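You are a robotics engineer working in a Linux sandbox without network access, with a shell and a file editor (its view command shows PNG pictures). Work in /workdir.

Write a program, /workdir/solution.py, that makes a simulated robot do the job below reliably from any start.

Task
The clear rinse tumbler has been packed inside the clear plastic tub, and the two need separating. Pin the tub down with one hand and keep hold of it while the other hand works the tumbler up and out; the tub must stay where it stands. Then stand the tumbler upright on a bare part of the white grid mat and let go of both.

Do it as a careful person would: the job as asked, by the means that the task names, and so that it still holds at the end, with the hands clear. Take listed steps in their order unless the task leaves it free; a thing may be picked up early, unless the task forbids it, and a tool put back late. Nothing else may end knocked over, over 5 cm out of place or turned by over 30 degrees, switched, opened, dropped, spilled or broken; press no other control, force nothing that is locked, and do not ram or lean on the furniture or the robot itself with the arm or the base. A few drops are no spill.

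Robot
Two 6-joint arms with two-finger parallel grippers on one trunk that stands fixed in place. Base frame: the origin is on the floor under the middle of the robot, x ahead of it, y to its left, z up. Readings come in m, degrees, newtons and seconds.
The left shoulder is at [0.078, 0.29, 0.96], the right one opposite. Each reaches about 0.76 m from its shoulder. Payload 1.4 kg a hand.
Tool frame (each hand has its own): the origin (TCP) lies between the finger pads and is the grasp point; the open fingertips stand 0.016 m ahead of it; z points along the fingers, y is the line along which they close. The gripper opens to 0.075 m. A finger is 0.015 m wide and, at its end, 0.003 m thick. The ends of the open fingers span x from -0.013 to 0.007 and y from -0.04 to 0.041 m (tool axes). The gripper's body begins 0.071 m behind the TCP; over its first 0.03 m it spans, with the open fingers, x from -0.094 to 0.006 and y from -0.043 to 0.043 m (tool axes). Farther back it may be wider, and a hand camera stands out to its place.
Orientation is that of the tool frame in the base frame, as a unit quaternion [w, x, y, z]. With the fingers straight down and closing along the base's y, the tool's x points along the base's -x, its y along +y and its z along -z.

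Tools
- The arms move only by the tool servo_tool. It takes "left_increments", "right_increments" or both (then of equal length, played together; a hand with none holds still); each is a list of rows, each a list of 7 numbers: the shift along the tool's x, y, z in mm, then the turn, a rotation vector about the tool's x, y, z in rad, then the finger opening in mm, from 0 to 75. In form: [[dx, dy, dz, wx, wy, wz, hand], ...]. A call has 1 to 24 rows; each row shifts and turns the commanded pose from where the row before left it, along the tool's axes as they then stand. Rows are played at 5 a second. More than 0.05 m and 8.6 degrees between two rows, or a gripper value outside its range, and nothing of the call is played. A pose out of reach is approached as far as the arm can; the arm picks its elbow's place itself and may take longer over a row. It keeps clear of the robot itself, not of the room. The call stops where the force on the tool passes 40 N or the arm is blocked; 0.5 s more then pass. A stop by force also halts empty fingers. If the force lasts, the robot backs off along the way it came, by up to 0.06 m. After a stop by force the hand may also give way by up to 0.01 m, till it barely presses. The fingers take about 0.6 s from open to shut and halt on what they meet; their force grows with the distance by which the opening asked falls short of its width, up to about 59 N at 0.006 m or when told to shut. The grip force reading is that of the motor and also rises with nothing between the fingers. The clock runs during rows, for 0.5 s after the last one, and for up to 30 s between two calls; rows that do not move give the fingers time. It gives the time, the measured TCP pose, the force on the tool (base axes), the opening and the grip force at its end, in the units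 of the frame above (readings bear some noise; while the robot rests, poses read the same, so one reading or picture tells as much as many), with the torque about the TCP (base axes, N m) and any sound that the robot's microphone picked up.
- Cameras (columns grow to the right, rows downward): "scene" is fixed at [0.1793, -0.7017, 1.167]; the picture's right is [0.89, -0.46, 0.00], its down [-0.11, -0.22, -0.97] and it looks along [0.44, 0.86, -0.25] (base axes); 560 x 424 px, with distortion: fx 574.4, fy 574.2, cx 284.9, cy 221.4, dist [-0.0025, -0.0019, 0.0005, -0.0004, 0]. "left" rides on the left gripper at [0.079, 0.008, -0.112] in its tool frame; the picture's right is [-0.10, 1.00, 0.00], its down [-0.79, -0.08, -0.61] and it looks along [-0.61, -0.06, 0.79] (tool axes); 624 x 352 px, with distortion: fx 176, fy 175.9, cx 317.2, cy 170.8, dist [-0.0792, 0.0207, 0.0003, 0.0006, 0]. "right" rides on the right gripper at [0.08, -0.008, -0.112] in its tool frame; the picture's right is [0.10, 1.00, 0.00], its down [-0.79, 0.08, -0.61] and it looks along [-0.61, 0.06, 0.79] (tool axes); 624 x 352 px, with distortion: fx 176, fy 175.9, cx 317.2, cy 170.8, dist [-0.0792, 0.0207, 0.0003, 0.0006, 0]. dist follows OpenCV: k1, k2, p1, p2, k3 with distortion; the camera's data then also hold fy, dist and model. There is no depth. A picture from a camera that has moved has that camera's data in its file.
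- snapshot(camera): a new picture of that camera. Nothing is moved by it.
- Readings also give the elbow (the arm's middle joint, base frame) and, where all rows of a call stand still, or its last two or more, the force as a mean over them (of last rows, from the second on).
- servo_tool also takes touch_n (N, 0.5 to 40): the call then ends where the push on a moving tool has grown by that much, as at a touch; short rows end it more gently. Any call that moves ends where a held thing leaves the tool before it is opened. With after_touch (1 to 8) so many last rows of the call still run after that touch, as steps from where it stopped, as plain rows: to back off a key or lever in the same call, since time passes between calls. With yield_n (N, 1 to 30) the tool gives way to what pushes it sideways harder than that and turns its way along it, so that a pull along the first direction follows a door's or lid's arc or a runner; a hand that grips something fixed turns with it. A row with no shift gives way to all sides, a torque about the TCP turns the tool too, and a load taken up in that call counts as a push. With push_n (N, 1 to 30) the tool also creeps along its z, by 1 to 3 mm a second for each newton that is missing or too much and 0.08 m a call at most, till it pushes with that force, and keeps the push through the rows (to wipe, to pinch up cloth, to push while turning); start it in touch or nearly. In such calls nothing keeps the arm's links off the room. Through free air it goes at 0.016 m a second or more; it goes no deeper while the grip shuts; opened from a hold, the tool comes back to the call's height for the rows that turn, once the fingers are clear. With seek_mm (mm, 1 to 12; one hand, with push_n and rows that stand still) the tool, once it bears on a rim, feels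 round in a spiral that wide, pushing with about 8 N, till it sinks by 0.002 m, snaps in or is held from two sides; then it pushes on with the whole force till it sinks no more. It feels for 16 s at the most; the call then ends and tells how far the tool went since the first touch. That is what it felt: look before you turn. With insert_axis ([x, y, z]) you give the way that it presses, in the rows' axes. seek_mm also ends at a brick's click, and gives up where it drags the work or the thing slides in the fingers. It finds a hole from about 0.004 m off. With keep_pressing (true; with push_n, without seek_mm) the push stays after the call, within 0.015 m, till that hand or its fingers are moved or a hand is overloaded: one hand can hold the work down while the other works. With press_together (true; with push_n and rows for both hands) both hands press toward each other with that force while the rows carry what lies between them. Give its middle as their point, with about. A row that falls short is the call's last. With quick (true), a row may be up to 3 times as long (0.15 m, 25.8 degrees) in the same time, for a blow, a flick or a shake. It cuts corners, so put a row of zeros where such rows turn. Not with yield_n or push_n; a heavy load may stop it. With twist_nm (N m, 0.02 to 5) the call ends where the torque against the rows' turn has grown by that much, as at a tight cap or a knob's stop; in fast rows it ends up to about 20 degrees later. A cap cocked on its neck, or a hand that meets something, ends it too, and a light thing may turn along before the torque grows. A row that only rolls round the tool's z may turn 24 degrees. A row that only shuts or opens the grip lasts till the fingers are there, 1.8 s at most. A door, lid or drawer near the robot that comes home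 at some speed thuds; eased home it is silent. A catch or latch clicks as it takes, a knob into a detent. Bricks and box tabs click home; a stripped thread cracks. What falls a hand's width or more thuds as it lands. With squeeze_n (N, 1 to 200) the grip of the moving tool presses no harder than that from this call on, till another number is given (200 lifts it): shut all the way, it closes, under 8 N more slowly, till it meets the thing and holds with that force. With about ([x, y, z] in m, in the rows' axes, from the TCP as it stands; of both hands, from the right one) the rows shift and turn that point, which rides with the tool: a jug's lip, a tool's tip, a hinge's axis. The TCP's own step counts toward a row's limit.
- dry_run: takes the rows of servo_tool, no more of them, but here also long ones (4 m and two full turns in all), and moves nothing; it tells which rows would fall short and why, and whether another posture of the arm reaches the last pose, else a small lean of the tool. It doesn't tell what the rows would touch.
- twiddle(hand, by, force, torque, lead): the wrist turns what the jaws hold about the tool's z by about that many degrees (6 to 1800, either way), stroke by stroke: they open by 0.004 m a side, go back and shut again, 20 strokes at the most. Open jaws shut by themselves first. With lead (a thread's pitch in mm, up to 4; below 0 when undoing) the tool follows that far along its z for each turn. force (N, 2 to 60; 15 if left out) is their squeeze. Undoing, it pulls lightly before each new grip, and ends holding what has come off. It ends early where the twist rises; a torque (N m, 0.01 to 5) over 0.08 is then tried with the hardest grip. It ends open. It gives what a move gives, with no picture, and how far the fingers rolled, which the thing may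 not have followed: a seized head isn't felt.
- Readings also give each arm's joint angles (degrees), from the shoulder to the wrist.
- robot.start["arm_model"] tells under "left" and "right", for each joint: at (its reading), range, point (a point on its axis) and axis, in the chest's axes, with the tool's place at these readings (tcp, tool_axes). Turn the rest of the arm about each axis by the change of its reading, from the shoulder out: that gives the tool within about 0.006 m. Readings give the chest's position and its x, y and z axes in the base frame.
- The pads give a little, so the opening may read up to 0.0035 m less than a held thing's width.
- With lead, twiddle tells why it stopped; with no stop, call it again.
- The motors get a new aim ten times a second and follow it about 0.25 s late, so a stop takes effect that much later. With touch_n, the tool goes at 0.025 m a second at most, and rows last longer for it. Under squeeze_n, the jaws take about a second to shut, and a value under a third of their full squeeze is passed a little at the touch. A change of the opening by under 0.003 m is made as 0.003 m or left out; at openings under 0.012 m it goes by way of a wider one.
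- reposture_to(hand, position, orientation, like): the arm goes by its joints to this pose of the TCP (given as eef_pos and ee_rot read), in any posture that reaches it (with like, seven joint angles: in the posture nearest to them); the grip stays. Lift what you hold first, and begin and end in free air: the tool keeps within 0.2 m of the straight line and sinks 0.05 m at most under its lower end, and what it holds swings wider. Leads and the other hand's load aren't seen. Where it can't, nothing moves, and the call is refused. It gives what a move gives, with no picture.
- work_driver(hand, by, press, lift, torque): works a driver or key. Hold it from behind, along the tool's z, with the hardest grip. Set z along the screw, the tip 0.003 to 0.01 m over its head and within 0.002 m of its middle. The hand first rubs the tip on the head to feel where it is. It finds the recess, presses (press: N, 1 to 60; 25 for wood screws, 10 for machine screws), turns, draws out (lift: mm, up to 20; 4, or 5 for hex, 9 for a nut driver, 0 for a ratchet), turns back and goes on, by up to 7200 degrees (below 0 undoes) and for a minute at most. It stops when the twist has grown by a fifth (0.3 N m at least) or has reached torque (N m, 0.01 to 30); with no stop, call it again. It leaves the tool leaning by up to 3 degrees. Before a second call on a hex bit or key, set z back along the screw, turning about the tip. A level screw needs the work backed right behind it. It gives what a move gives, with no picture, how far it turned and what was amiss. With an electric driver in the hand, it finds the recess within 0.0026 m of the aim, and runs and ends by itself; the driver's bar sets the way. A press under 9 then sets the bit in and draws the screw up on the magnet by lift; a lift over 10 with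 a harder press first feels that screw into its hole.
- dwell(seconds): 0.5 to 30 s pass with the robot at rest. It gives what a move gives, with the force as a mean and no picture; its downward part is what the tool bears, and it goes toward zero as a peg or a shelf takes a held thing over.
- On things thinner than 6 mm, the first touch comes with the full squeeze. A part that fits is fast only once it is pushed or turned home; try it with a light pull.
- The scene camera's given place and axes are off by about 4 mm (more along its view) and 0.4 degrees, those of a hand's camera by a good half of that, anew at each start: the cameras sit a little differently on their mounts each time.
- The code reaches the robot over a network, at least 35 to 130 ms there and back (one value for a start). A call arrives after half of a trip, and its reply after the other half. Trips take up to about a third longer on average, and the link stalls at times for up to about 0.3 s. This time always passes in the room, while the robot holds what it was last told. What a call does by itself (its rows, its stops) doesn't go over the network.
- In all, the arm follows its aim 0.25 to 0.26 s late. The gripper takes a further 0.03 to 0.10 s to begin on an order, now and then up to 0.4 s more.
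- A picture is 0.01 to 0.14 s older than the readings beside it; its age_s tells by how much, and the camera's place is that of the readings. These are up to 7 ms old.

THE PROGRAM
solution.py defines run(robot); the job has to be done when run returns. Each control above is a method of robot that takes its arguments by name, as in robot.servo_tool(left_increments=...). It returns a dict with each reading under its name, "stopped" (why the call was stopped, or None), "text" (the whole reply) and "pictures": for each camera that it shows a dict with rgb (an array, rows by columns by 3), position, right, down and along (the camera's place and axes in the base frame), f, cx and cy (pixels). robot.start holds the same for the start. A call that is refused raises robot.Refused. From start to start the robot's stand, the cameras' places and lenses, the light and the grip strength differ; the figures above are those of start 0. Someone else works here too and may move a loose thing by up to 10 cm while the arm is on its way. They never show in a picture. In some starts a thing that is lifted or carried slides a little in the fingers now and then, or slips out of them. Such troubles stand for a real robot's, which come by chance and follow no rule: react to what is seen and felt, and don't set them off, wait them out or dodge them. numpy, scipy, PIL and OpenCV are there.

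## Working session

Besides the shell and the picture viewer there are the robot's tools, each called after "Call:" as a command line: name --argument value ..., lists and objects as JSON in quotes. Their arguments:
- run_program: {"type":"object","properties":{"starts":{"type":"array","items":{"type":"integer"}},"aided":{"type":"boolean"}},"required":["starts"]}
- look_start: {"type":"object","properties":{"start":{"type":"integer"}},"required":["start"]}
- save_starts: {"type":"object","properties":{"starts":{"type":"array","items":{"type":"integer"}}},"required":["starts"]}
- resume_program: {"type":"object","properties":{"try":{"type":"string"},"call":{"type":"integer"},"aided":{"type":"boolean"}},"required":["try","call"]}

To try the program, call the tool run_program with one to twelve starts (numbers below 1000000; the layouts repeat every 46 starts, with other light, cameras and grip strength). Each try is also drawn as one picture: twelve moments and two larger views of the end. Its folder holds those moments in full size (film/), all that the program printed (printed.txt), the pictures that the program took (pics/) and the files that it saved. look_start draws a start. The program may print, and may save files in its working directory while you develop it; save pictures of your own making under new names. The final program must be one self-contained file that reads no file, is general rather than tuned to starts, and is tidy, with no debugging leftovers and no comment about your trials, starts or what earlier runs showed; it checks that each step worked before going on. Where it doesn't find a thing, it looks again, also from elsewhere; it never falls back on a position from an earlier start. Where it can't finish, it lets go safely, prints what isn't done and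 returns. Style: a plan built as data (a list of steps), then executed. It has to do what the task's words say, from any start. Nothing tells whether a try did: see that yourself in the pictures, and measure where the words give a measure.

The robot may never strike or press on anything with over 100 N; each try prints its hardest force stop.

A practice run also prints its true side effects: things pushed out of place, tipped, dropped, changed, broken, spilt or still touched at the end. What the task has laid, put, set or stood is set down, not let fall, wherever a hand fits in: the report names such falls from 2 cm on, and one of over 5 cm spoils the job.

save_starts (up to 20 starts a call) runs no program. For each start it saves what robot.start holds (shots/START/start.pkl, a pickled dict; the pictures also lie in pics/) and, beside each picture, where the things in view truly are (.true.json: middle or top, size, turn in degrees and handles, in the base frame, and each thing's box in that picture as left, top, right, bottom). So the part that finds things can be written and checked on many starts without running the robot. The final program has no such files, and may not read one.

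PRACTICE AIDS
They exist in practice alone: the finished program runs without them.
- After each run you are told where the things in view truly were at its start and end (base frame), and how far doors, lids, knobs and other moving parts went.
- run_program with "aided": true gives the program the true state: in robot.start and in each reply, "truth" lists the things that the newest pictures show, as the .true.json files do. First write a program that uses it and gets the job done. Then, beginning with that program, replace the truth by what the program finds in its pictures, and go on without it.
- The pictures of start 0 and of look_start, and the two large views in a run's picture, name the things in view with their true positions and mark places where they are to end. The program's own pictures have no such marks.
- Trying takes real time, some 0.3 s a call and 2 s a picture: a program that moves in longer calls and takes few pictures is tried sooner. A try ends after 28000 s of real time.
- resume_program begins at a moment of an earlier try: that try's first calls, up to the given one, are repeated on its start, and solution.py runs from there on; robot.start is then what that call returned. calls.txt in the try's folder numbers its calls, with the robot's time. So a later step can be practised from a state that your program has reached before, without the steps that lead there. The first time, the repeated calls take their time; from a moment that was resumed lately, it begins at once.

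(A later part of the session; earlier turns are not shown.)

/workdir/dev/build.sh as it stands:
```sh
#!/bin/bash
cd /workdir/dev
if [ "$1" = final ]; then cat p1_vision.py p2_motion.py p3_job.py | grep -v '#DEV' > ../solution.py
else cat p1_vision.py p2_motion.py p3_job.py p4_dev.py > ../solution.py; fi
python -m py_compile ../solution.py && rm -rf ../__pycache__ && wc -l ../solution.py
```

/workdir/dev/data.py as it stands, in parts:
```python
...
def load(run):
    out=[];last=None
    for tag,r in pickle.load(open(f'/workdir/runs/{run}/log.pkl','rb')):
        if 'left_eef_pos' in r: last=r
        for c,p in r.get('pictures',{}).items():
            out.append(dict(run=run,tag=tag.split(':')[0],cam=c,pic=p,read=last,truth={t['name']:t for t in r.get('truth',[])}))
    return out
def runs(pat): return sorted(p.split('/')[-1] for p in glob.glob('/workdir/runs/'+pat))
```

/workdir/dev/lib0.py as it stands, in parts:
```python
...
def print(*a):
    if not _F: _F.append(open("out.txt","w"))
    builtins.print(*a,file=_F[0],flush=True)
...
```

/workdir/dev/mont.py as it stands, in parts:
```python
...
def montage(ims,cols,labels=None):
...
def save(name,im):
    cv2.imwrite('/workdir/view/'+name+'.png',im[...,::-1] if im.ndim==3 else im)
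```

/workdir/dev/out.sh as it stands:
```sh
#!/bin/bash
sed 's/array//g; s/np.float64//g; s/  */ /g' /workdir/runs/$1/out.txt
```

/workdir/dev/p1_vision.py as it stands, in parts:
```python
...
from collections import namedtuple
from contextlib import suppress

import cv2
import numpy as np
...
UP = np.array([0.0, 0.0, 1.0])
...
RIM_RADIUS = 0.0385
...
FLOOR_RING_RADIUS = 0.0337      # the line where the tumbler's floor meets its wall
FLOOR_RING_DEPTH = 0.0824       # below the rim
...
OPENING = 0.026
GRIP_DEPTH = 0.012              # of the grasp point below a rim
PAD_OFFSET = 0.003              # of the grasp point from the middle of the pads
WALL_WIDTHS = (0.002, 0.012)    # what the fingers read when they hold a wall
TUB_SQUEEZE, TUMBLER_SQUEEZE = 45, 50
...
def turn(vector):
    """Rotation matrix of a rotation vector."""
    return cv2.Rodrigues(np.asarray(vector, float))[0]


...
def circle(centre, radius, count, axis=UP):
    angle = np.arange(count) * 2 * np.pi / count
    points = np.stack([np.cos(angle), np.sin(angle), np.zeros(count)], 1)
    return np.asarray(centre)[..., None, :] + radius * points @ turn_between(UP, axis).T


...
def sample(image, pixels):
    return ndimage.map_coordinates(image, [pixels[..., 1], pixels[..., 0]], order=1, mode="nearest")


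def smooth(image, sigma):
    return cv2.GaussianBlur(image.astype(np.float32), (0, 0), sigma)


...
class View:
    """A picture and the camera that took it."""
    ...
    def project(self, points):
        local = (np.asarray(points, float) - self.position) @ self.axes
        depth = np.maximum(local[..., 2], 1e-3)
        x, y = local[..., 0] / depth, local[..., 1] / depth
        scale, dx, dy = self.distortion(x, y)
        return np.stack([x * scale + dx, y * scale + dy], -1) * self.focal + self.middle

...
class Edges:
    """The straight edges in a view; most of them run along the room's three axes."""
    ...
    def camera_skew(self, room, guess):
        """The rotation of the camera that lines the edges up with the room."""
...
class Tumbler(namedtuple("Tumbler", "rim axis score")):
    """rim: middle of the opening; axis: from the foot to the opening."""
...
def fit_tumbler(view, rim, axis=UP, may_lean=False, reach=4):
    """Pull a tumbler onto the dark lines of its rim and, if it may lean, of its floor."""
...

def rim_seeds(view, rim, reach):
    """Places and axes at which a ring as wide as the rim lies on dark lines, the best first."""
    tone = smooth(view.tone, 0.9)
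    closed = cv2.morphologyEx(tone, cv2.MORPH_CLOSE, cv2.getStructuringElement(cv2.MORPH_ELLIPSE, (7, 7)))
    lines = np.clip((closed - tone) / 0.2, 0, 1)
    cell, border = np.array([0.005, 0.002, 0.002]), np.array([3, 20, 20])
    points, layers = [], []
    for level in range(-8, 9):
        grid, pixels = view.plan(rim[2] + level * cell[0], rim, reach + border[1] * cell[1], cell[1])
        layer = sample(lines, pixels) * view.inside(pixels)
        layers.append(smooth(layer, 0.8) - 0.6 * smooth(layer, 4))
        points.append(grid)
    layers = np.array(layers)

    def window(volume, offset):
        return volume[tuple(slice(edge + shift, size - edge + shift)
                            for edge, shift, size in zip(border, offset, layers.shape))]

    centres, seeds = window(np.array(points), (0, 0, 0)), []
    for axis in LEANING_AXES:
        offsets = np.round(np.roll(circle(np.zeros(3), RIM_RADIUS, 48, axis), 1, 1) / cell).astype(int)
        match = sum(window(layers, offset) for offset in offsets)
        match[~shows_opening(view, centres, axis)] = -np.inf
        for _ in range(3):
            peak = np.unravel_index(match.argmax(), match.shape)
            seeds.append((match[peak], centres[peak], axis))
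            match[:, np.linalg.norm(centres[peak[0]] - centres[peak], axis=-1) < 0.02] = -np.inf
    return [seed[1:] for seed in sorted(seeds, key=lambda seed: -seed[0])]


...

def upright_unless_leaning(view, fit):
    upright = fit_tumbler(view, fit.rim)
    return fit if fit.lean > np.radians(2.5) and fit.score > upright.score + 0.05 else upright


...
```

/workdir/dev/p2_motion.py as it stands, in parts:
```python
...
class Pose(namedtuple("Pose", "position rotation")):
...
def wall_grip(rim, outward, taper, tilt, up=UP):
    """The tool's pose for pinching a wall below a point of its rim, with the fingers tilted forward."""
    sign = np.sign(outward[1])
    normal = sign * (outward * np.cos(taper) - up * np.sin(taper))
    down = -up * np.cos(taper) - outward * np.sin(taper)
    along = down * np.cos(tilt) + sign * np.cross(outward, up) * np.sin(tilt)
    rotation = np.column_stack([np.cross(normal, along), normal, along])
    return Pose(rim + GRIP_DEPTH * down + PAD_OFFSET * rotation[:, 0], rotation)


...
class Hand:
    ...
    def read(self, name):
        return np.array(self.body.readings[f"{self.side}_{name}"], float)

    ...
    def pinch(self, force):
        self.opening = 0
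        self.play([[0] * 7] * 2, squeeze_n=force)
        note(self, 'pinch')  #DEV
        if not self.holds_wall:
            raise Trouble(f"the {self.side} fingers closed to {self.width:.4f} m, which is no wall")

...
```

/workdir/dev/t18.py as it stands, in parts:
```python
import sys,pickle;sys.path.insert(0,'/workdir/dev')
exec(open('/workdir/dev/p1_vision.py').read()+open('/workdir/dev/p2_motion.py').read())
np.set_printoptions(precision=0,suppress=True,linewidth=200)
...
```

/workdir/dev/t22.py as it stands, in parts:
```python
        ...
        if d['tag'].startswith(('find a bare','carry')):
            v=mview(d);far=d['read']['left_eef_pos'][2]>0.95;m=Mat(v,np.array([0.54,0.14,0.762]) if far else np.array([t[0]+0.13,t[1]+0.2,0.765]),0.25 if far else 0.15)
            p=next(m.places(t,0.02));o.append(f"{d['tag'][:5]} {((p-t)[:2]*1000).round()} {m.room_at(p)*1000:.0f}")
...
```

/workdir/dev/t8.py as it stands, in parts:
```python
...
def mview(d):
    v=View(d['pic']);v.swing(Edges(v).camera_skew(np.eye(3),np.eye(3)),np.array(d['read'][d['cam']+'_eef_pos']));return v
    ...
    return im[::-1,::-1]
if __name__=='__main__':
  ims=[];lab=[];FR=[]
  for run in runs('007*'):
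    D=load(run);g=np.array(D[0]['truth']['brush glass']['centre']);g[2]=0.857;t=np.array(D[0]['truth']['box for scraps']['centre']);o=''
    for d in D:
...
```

View /workdir/view/m.png

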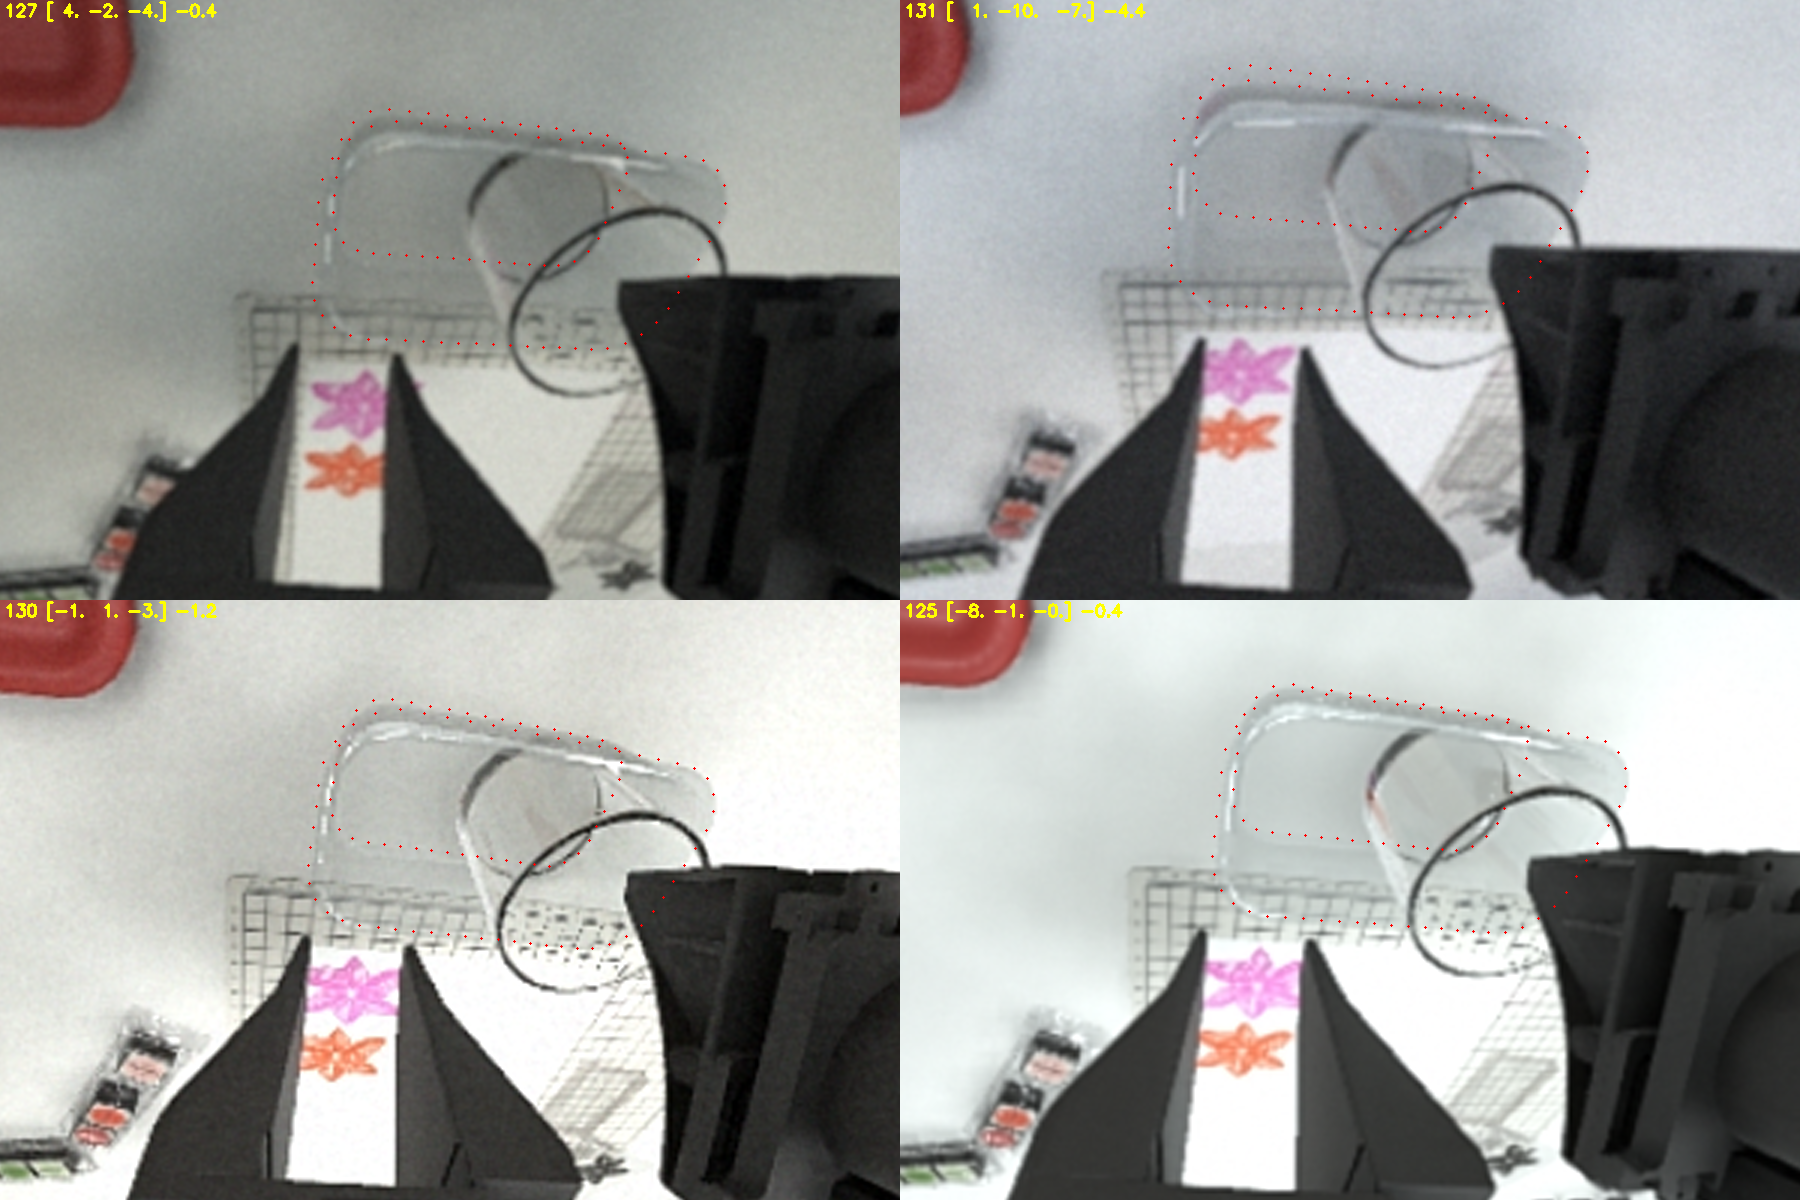

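```bash
cd /workdir; python - <<'E'
p='dev/p2_motion.py';s=open(p).read()
s=s.replace('''    along = down * np.cos(tilt) + sign * np.cross(outward, up) * np.sin(tilt)
    rotation = np.column_stack([np.cross(normal, along), normal, along])
    return Pose(rim + GRIP_DEPTH * down + PAD_OFFSET * rotation[:, 0], rotation)
''','''    forward = sign * np.cross(outward, up)
    along = down * np.cos(tilt) + forward * np.sin(tilt)
    # A finger is a wedge, so the middle of where it crosses the rim lies ahead of the grasp point.
    ahead = 0.0145 - 0.02 * tilt
    return Pose(rim + GRIP_DEPTH * down - ahead * forward, np.column_stack([np.cross(normal, along), normal, along]))
''')
open(p,'w').write(s)
p='dev/p1_vision.py';s=open(p).read()
s=s.replace("PAD_OFFSET = 0.003              # of the grasp point from the middle of the pads\n","")
s=s.replace("GRIP_DEPTH = 0.012 ","GRIP_DEPTH = 0.013 ")
open(p,'w').write(s)
E
dev/build.sh; dev/out.sh 026_start132 | sed -n '/STEP draw/,/TROUBLE/p' | grep -v -E "pull|look" | sed -n 13,24p | cut -c1-200 | sed 's/ e\[[^F]*F/ F/'; dev/out.sh 026_start132 | grep -A4 TROUBLE | cut -c1-200; python - <<'E'
import pickle
for run in ('026_start132','020_start116'):
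  L=pickle.load(open(f'/workdir/runs/{run}/log.pkl','rb'))
  for t,r in L:
    if t.startswith('carry') and 'servo' in t: print(r['time'],r['left_grip_width'],[l for l in r['text'].splitlines() if not l.startswith(('left','right','chest','truth','time'))])
E
```

```text
1074 ../solution.py
 #36 67.2 l move [0.4393 0.0208 0.865 ] F[3.1, -1.3, -7.0] w0.0056 g56.4 bru[0.445, -0.008, 0.824] y89.0 t3 box[0.445, -0.035, 0.79] y90.0 t0
 #37 70.0 l move [0.4397 0.0198 0.8766] F[0.5, -0.1, -4.7] w0.0056 g56.2 bru[0.445, -0.009, 0.837] y89.0 t4 box[0.445, -0.035, 0.79] y90.0 t0
 #38 71.7 l move [0.4364 0.0228 0.8993] F[-0.2, 0.8, -4.9] w0.0056 g56.3 bru[0.442, -0.006, 0.859] y89.0 t2 box[0.445, -0.035, 0.79] y91.0 t0
 #39 73.3 l move [0.439 0.0233 0.9258] F[4.9, -3.3, -2.6] w0.0056 g56.1 bru[0.443, -0.007, 0.885] y89.0 t2 box[0.445, -0.035, 0.79] y91.0 t0
 gap 99
 held [ 0.4425 -0.0142 0.9403] d [-1.9 -1.3 1.7] lean [-0.3 2.2] was [0.5 0.1] 0.4
STEP carry it to the mat
 #41 75.4 l move [0.4386 0.0189 0.9284] F[-4.8, 3.8, -3.6] w0.0025 g58.2 bru[0.447, -0.007, 0.858] y105.0 t6 box[0.447, -0.035, 0.79] y90.0 t0
 #42 78.0 l move [0.5131 0.1095 0.9242] F[-5.9, 2.3, -3.6] w0.0019 g58.0 bru[0.502, 0.082, 0.854] y101.0 t25 box[0.447, -0.034, 0.79] y90.0 t0
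TROUBLE carry it to the mat the tumbler has left the fingers
STEP draw the tumbler out
 #55 94.2 l move [0.46 0.1343 0.8916] F[-0.4, -0.8, -5.2] w0.005 g58.1 bru[0.459, 0.102, 0.853] y101.0 t2 box[0.447, -0.035, 0.79] y90.0 t0
TROUBLE carry it to the mat the tumbler has left the fingers
 #44 79.4 l move [0.5116 0.1114 0.9172] e[-1.5 1.9 -7. ] [0.7 1.1 0.1] F[-4.3, 1.5, -2.8] w0.0022 g58.2 bru[0.499, 0.085, 0.847] y101.0 t26 box[0.447, -0.034, 0.79] y90.0 t0
 #45 81.0 l open [0.5133 0.1107 0.9178] F[-1.2, 0.7, -1.0] w0.026 g0.0 bru[0.466, 0.101, 0.806] y104.0 t0 box[0.447, -0.035, 0.79] y90.0 t0
STEP find the tumbler
 look left skew [0.3 2.3 2.3]
75.4 0.0025 []
78.0 0.0019 []
79.4 0.0022 []
81.0 0.026 []
97.3 0.005 []
98.9 0.005 []
101.7 0.005 []
68.5 0.0056 []
71.1 0.0056 []
73.6 0.0 ['stopped in row 7 (left hand): the held thing left the tool; the commanded pose is now the measured one']
75.2 0.0259 []
91.8 0.0048 []
94.0 0.0044 []
96.7 0.0044 []
```

```bash
cd /workdir; cat > dev/slide.py <<'E'
import sys,glob,re,numpy as np
for d in sorted(sum([glob.glob(f'/workdir/runs/{a}_*') for a in sys.argv[1:]],[])):
    o=[];step='';last=None
    for l in open(d+'/out.txt'):
        if l.startswith('STEP'):step=l.split()[1]
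        m=re.search(r'#(\d+) ([\d.]+) l (\w+) \[(.*?)\] .* w([\d.]+) g.*bru(\[.*?\]) y([-\d.]+) t(\d+)',l)
        if m and step in('take','draw','carry','set'):
            rel=(float(m[4].split()[2])-eval(m[6])[2])*1000;w=float(m[5])*1000
            if last is None or m[3]=='pinch' or abs(rel-last[0])>2.5 or abs(w-last[1])>0.25:
                o.append(f"{step[:2]}@{m[2]}:{rel:.0f}/w{w:.1f}/t{m[8]}/z{eval(m[6])[2]*1000-808:.0f}");last=rel,w
        if 'TROUBLE' in l:o.append('!')
    print(d[-12:-9],d[-3:],' '.join(o))
E
python dev/slide.py 016 017 020 026; python - <<'E'
import glob,re
for d in sorted(glob.glob('/workdir/runs/025_*')):
    print(d[-3:],[w for k,w in enumerate(re.findall(r' l \w+ .* w(0.00\d+) g',open(d+'/out.txt').read()))][-9:])
E
```

```text
016 110 ta@27.9:35/w5.6/t3/z6 dr@34.2:39/w5.4/t3/z10 ca@46.2:35/w5.1/t3/z82 se@50.7:41/w5.0/t1/z19
016 111 ta@27.3:27/w5.7/t4/z5 dr@32.5:28/w5.4/t4/z9
016 112 ta@30.0:44/w6.2/t6/z6 dr@31.5:47/w5.7/t4/z7 dr@35.9:49/w5.7/t3/z9 dr@39.9:52/w5.7/t2/z12 dr@42.9:48/w5.7/t6/z49 se@55.3:51/w5.7/t1/z16 se@59.7:48/w5.7/t2/z10
016 113 ta@26.1:29/w5.4/t5/z5 dr@36.2:31/w5.2/t3/z13 dr@39.3:29/w5.2/t5/z40 ca@48.9:32/w5.2/t2/z28
017 110 ta@28.5:34/w5.3/t3/z6 dr@59.5:36/w5.1/t3/z15
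017 112 ta@30.1:42/w5.7/t4/z6 dr@36.2:45/w5.5/t3/z9
017 114 ta@26.8:33/w5.3/t2/z5
017 115 ta@27.6:35/w5.6/t3/z5
020 116 ta@29.4:29/w5.6/t4/z6 dr@44.2:32/w5.6/t4/z12 ! ca@75.2:126/w25.9/t0/z0 ta@85.9:35/w4.8/t2/z1 ca@94.0:43/w4.4/t3/z66 se@98.3:40/w4.4/t1/z30
020 117 ! ta@49.3:32/w5.3/t2/z6 dr@55.5:34/w5.3/t2/z9 se@101.0:33/w5.0/t2/z1
020 118 ta@29.2:31/w5.6/t4/z6 dr@57.7:34/w5.4/t3/z15
020 119 ! ! ! ! ! ! !
020 120 ta@28.6:24/w5.6/t3/z5
020 121 ta@30.1:42/w5.0/t3/z5 ca@68.5:45/w5.0/t0/z75 ca@71.3:42/w5.0/t2/z81
026 125 ta@32.3:30/w6.0/t3/z5
026 127 ta@34.9:24/w6.2/t5/z7 dr@38.5:24/w5.5/t5/z9 dr@58.6:36/w4.2/t3/z13
026 128 ta@29.6:35/w5.5/t5/z5 dr@44.1:37/w5.3/t4/z11
026 129 ta@31.8:39/w6.0/t4/z5 dr@51.9:41/w5.9/t3/z13 ca@81.3:42/w5.6/t1/z78 se@85.6:41/w5.3/t2/z28
026 130 ta@29.7:29/w6.8/t4/z5 dr@33.2:28/w5.3/t6/z7 dr@80.9:39/w4.8/t4/z50
026 131 ta@31.0:23/w5.3/t5/z5 dr@34.6:24/w5.0/t5/z7 dr@71.5:47/w2.6/t2/z59 ca@75.3:39/w2.6/t14/z63 ca@78.9:53/w2.6/t11/z77 se@80.9:58/w2.3/t6/z22 se@83.1:55/w2.3/t2/z10 se@87.5:52/w2.3/t0/z0
026 132 ta@32.8:37/w5.9/t4/z6 dr@39.2:40/w5.9/t3/z9 dr@50.4:40/w5.6/t3/z13 ca@75.4:70/w2.5/t6/z50 ca@78.0:70/w1.9/t25/z46 ! ca@79.4:70/w2.2/t26/z39 ca@81.0:112/w26.0/t0/z-2 ta@91.4:37/w5.0/t3/z-1
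026 133 ta@31.1:34/w5.4/t3/z5
117 ['0.005', '0.005', '0.005', '0.005', '0.005', '0.005', '0.005', '0.005', '0.005']
119 ['0.0058', '0.0058', '0.0058', '0.0058', '0.0058', '0.0055', '0.0055', '0.0055', '0.0055']
122 ['0.0059', '0.0059', '0.0059', '0.0059', '0.0056', '0.0056', '0.0056', '0.0056', '0.0056']
123 ['0.006', '0.006', '0.006', '0.006', '0.006', '0.006', '0.006', '0.006', '0.006']
124 ['0.0058', '0.005', '0.005', '0.005', '0.005', '0.005', '0.005', '0.005', '0.005']
125 ['0.0053', '0.0053', '0.0049', '0.0049', '0.0049', '0.0049', '0.0049', '0.0049', '0.0049']
126 ['0.0057', '0.0057', '0.0057', '0.0057', '0.0057', '0.0057', '0.0057', '0.0057', '0.0057']
127 ['0.0053', '0.0053', '0.0053', '0.0053', '0.0051', '0.0051', '0.0051', '0.0051', '0.0051']
```

```bash
cd /workdir; for r in 127 130 131; do echo $r; dev/out.sh 026_start$r | sed -n '/STEP draw/,/STEP set/p' | grep -v -E "look|gap|room|STEP" | sed 's/ box.*//; s/ e\[[^F]*F/ F/' | grep -v pull | tail -n 12 | cut -c1-130; done
```

```text
127
 #31 53.0 l move [0.4531 0.037 0.8454] F[3.3, -1.2, -6.4] w0.0055 g44.4 bru[0.459, -0.004, 0.82] y77.0 t4
 #32 55.8 l move [0.4529 0.0368 0.8459] F[2.1, -1.9, -7.0] w0.0055 g44.9 bru[0.459, -0.004, 0.82] y77.0 t4
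 #33 58.6 l move [0.4523 0.0352 0.8574] F[2.2, -1.1, -0.5] w0.0042 g55.9 bru[0.459, -0.006, 0.821] y81.0 t3
 #34 61.5 l move [0.4516 0.0355 0.86 ] F[-0.9, 1.2, -6.9] w0.0042 g55.7 bru[0.458, -0.006, 0.824] y81.0 t4
 #35 64.3 l move [0.4521 0.0345 0.8717] F[3.3, -1.1, -4.4] w0.0042 g56.1 bru[0.458, -0.008, 0.836] y81.0 t4
 #36 65.8 l move [0.4502 0.0378 0.8897] F[4.1, -3.0, -4.0] w0.0042 g55.9 bru[0.456, -0.004, 0.853] y81.0 t3
 #37 67.4 l move [0.448 0.0386 0.9083] F[2.3, -0.4, -5.7] w0.0042 g55.4 bru[0.453, -0.002, 0.871] y80.0 t3
 held [0.4544 0.0011 0.9105] d [-0.2 -1.7 -8.3] lean [2. 1.1] was [-0.2 -1. ] 0.4
 #39 69.0 l move [0.4445 0.036 0.9221] F[1.2, -0.3, -4.8] w0.0042 g56.0 bru[0.451, -0.005, 0.885] y80.0 t1
 #40 71.5 l move [0.5098 0.114 0.9221] F[-6.0, 1.3, -3.7] w0.0042 g56.1 bru[0.514, 0.074, 0.885] y80.0 t0
 held [0.5188 0.076 0.9226] d [ 3.4 -0.3 -1.4] lean [ 0.3 -0.2] was [0.2 0.3] 0.46
 #42 74.3 l move [0.5587 0.2056 0.9227] F[-2.7, -0.5, -2.2] w0.0042 g56.0 bru[0.563, 0.168, 0.885] y80.0 t0
130
 #35 68.4 l move [0.4478 0.041 0.8516] F[1.4, -1.0, -6.8] w0.0051 g55.4 bru[0.453, -0.001, 0.823] y78.0 t5
 #36 71.2 l move [0.4474 0.0409 0.8527] F[1.6, -0.7, -7.6] w0.0051 g54.9 bru[0.453, -0.001, 0.824] y78.0 t4
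 #37 74.0 l move [0.4472 0.0408 0.8532] F[1.5, -0.3, -7.5] w0.0051 g55.2 bru[0.453, -0.001, 0.824] y78.0 t4
 #38 76.7 l move [0.4481 0.0377 0.862 ] F[1.1, -0.5, -5.5] w0.0051 g54.5 bru[0.453, -0.004, 0.833] y77.0 t5
 #39 79.5 l move [0.4501 0.0372 0.8781] F[-0.9, 0.6, -4.0] w0.0051 g54.8 bru[0.454, -0.006, 0.85] y76.0 t5
 #40 80.9 l move [0.4479 0.038 0.8973] F[0.0, 0.4, -4.0] w0.0048 g54.9 bru[0.451, -0.004, 0.858] y74.0 t4
 #41 82.2 l move [0.4422 0.0437 0.908 ] F[0.6, 0.1, -5.3] w0.0048 g55.3 bru[0.445, 0.003, 0.867] y74.0 t4
 held [0.4528 0.0067 0.908 ] d [ 4. -1.7 -13.4] lean [5. 0.] was [0.6 0.2] 0.42
 #43 84.1 l move [0.4343 0.0417 0.9314] F[7.1, -5.9, -1.2] w0.0048 g55.1 bru[0.439, 0.0, 0.893] y74.0 t2
 #44 86.5 l move [0.4967 0.1178 0.9293] F[-0.2, -0.7, -1.8] w0.0048 g54.7 bru[0.501, 0.077, 0.89] y74.0 t1
 held [0.5014 0.0796 0.9331] d [-6.1 -1.3 2.5] lean [-0.2 -0.1] was [0.9 0.9] 0.54
 #46 89.2 l move [0.5567 0.2085 0.9268] F[-5.8, 0.2, -4.3] w0.0048 g55.4 bru[0.562, 0.169, 0.888] y74.0 t0
131
 #31 57.1 l move [0.4505 0.0419 0.8461] F[1.2, 0.0, -6.3] w0.005 g53.3 bru[0.452, -0.001, 0.822] y82.0 t4
 #32 59.9 l move [0.4506 0.0418 0.8468] F[2.5, -1.7, -6.5] w0.005 g52.8 bru[0.452, -0.001, 0.822] y82.0 t4
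 #33 62.7 l move [0.4506 0.0417 0.8472] F[1.4, -1.2, -6.4] w0.005 g52.7 bru[0.452, -0.001, 0.823] y82.0 t4
 #34 65.5 l move [0.4511 0.042 0.8498] F[1.8, -2.5, -5.5] w0.005 g53.6 bru[0.452, -0.002, 0.825] y82.0 t4
 #35 68.3 l move [0.4513 0.0401 0.8593] F[0.1, -0.4, -5.5] w0.005 g53.0 bru[0.452, -0.004, 0.836] y82.0 t5
 #36 69.9 l move [0.4476 0.0426 0.8844] F[0.0, 0.2, -4.8] w0.005 g52.4 bru[0.449, -0.001, 0.86] y82.0 t4
 #37 71.5 l move [0.4495 0.0411 0.9145] F[-1.5, 0.4, -3.9] w0.0026 g52.6 bru[0.455, -0.005, 0.867] y84.0 t2
 held [0.4554 0.0047 0.9302] d [0. 0. 0.] lean [-0.2 2.1] was [-0.2 2.1] 0.0
 #39 73.1 l move [0.4496 0.0394 0.9114] F[-5.3, 5.8, -4.4] w0.0026 g52.6 bru[0.456, -0.002, 0.862] y85.0 t1
 #40 75.3 l move [0.4774 0.0794 0.91 ] F[-10.2, -2.5, -4.1] w0.0026 g53.0 bru[0.47, 0.024, 0.871] y78.0 t14
 held [0.4792 0.0422 0.9124] d [ -1.5 -1.8 -16.1] lean [ 6.6 10.3] was [4.4 6.7] 0.54
 #42 78.9 l move [0.5718 0.2573 0.9385] F[-2.7, 0.0, -2.1] w0.0026 g53.1 bru[0.579, 0.228, 0.885] y84.0 t11
```

```bash
cd /workdir; cat > dev/t24.py <<'E'
import sys;sys.path.insert(0,'/workdir/dev')
from t8 import *
ims=[];lab=[]
for run in sys.argv[1:]:
    for d in load(run):
        if d['tag'][:4] in('take','draw','carr','set ') and d['cam']=='left':
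            ims.append(cv2.resize(d['pic']['rgb'][20:250,170:410],None,fx=1.6,fy=1.6,interpolation=cv2.INTER_CUBIC));lab.append(run[-3:]+d['tag'][:4])
save('m',montage(ims,4,lab))
E
python dev/t24.py 026_start131 026_start127 020_start120
```

```text
(no output)
```

View /workdir/view/m.png

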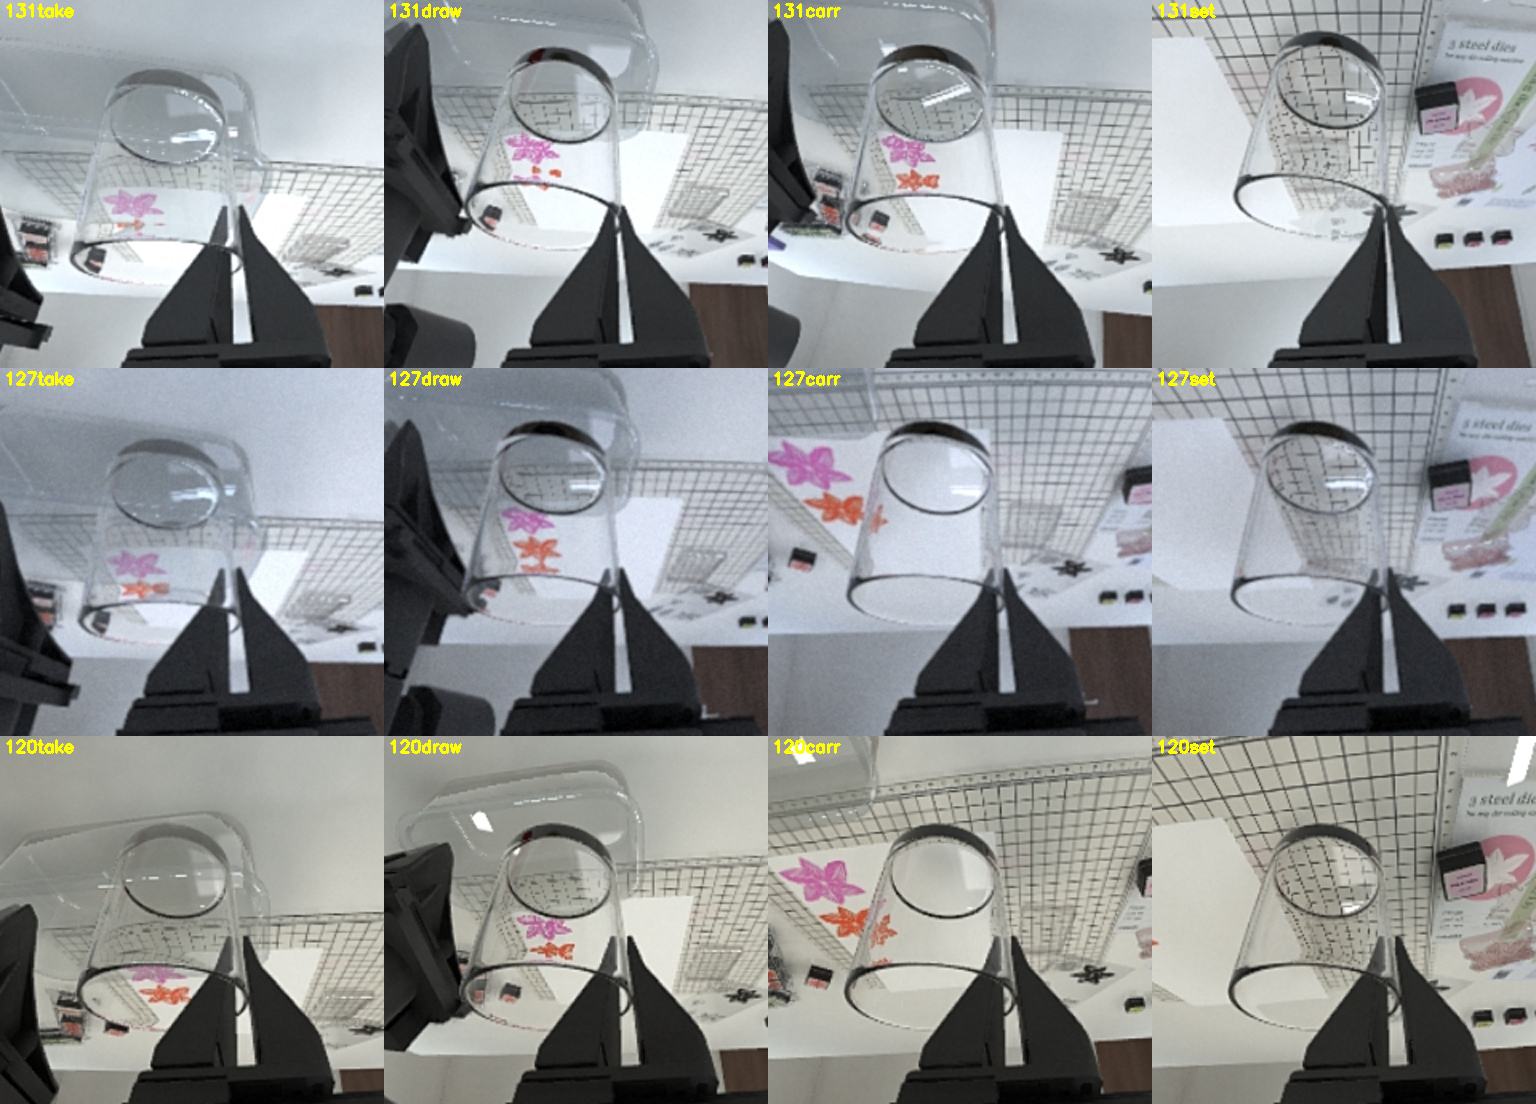

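```bash
cd /workdir; python - <<'E'
p='dev/p1_vision.py';s=open(p).read()
s=s.replace('''def rim_seeds(view, rim, reach):
    """Places and axes at which a ring as wide as the rim lies on dark lines, the best first."""
    tone = smooth(view.tone, 0.9)
    closed = cv2.morphologyEx(tone, cv2.MORPH_CLOSE, cv2.getStructuringElement(cv2.MORPH_ELLIPSE, (7, 7)))
    lines = np.clip((closed - tone) / 0.2, 0, 1)
''','''def dark_lines(view):
    tone = smooth(view.tone, 0.9)
    closed = cv2.morphologyEx(tone, cv2.MORPH_CLOSE, cv2.getStructuringElement(cv2.MORPH_ELLIPSE, (7, 7)))
    return np.clip((closed - tone) / 0.2, 0, 1)


def rim_seeds(view, rim, reach):
    """Places and axes at which a ring as wide as the rim lies on dark lines, the best first."""
    lines = dark_lines(view)
''')
s=s.replace('''def upright_unless_leaning(view, fit):''','''def find_held(view, known, pinch):
    """The tumbler in the fingers; it may have slid down and swung about the point of the pinch."""
    lines = smooth(dark_lines(view), 2) - smooth(dark_lines(view), 6)
    seeds = []
    for swing in product(np.radians([0, -7, 7, -14, 14, -21, 21]), np.radians([0, -7, 7]), [0]):
        axis = turn(swing) @ known.axis
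        rims = pinch + turn(swing) @ (known.rim - pinch) - np.arange(-0.008, 0.034, 0.002)[:, None] * axis
        rings = circle(rims, RIM_RADIUS, 64, axis), circle(rims - FLOOR_RING_DEPTH * axis, FLOOR_RING_RADIUS, 48, axis)
        match = sum(sample(lines, view.project(ring)).sum(1) for ring in rings)
        seeds.append((match.max(), rims[match.argmax()], axis))
    seeds = sorted(seeds, key=lambda seed: -seed[0])[:4] + [(0, known.rim, known.axis)]
    return max((fit_tumbler(view, rim, axis, may_lean=True) for _, rim, axis in seeds), key=lambda fit: fit.score)


def upright_unless_leaning(view, fit):''')
s=s.replace("from contextlib import suppress\n","from contextlib import suppress\nfrom itertools import product\n")
open(p,'w').write(s)
E
cat > dev/t25.py <<'E'
import sys;sys.path.insert(0,'/workdir/dev')
from t8 import *
from multiprocessing import Pool
def one(run):
    o=[];ims=[]
    for d in load(run):
        if d['tag'][:4] in('take','draw','carr','set ') and d['cam']=='left' and 'brush glass' in d['truth'] and 0.001<d['read']['left_grip_width']<0.012:
            v0=View(d['pic']);sk=Edges(v0).camera_skew(np.eye(3),np.eye(3));v=mview(d);p=np.array(d['read']['left_eef_pos']);tr=d['truth']['brush glass']
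            known=Tumbler(p+[0.003,-0.0375,0.013],UP,1);t0=time.time()
            f=find_held(v,known,p);e=((f.rim+f.foot)/2-tr['centre'])*1000
            o.append(f"{d['tag'][:2]} {f.score:.2f} s{(known.rim-f.rim)[2]*1000:.0f} e{e.round().astype(int).tolist()} {np.degrees(f.lean):.0f}/{tr['tilt']}".replace(', ',','))
            if f.score<0.4:
                im=cv2.resize(v.rgb,None,fx=2,fy=2)
                for ring in (circle(f.rim,RIM_RADIUS,48,f.axis),circle(f.rim-FLOOR_RING_DEPTH*f.axis,FLOOR_RING_RADIUS,24,f.axis)):
                    for q in v.project(ring):cv2.circle(im,(int(q[0]*2),int(q[1]*2)),1,(255,0,0),-1)
                ims.append(im[60:460,360:780])
    return run[-3:]+' '+' | '.join(o),ims
if __name__=='__main__':
    R=Pool(2).map(one,sum([runs(a+'*') for a in sys.argv[1:]],[]))
    print('\n'.join(r[0] for r in R));ims=sum([r[1] for r in R],[])
    if ims:save('m',montage(ims[:8],4))
E
python dev/t25.py 020 026
```

```text
116 ta 0.60 s-6 e[1,-1,2] 4/4 | dr 0.66 s-6 e[0,-1,4] 3/3 | ca 0.71 s-4 e[1,2,4] 1/1 | ta 0.73 s-2 e[0,1,4] 3/2 | dr 0.75 s-2 e[0,1,5] 3/2 | ca 0.72 s4 e[0,0,5] 3/3 | se 0.77 s2 e[0,2,5] 2/1
117 ta 0.55 s-4 e[1,-5,3] 3/2 | dr 0.56 s-4 e[0,-6,5] 2/2 | ca 0.63 s-3 e[3,-2,3] 1/1 | ca 0.64 s-3 e[2,-2,4] 0/0 | se 0.66 s-4 e[3,-3,4] 3/1
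118 ta 0.56 s-3 e[-5,0,1] 3/4 | dr 0.56 s-3 e[-6,1,3] 3/3 | ca 0.67 s-2 e[-5,2,3] 0/0 | se 0.59 s-3 e[-6,0,4] 2/1
119 
120 ta 0.58 s-6 e[1,4,-3] 4/3 | dr 0.62 s-5 e[2,5,-2] 2/2 | ca 0.72 s-4 e[2,6,-3] 1/1 | se 0.71 s-5 e[2,2,-2] 1/0
121 ta 0.58 s-1 e[2,-9,10] 3/3 | dr 0.50 s-2 e[-2,-8,13] 3/2 | ca 0.71 s-0 e[2,-2,9] 2/2 | se 0.69 s-1 e[2,-3,9] 2/1
125 ta 0.39 s-3 e[4,-1,0] 2/3 | dr 0.32 s-4 e[5,-1,2] 2/1 | ca 0.42 s-2 e[5,0,0] 1/1 | se 0.43 s-4 e[5,-2,1] 3/1
127 ta 0.33 s1 e[2,2,-10] 4/5 | dr 0.38 s10 e[-1,2,-6] 2/3 | ca 0.46 s12 e[4,2,-8] 0/0 | se 0.43 s11 e[5,0,-6] 2/0
128 ta 0.33 s-1 e[-7,-5,3] 5/5 | dr 0.35 s0 e[-4,-5,5] 3/4 | ca 0.46 s-0 e[-5,0,6] 1/1 | se 0.38 s-1 e[-4,2,5] 2/1
129 ta 0.50 s-4 e[-2,-10,10] 3/4 | dr 0.41 s-3 e[0,-9,12] 4/3 | ca 0.58 s-1 e[2,-5,10] 1/1 | se 0.64 s-1 e[2,-2,9] 3/2
130 ta 0.48 s-2 e[-3,2,-3] 3/4 | dr 0.25 s7 e[-1,2,1] 7/4 | ca 0.55 s9 e[-1,3,-4] 0/1 | se 0.52 s9 e[-1,2,-3] 0/1
131 ta 0.39 s-5 e[3,6,-4] 3/5 | dr 0.57 s18 e[3,7,-3] 1/2 | ca 0.57 s13 e[5,12,-6] 11/14 | se 0.82 s26 e[-1,0,-1] 5/6
132 ta 0.52 s-2 e[-2,-11,7] 3/4 | dr 0.40 s-1 e[0,-9,9] 2/2 | ca 0.09 s15 e[17,-15,23] 8/25 | ta 0.55 s-3 e[0,-7,6] 3/3 | dr 0.52 s-3 e[1,-8,9] 3/3 | ca 0.51 s-1 e[1,-6,7] 1/1 | se 0.50 s-3 e[2,-4,8] 2/1
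133 ta 0.51 s-2 e[-2,-5,3] 2/3 | dr 0.48 s-1 e[-1,-3,3] 1/3 | ca 0.48 s-2 e[0,-2,2] 2/3 | se 0.43 s-1 e[-2,-2,2] 2/1
```

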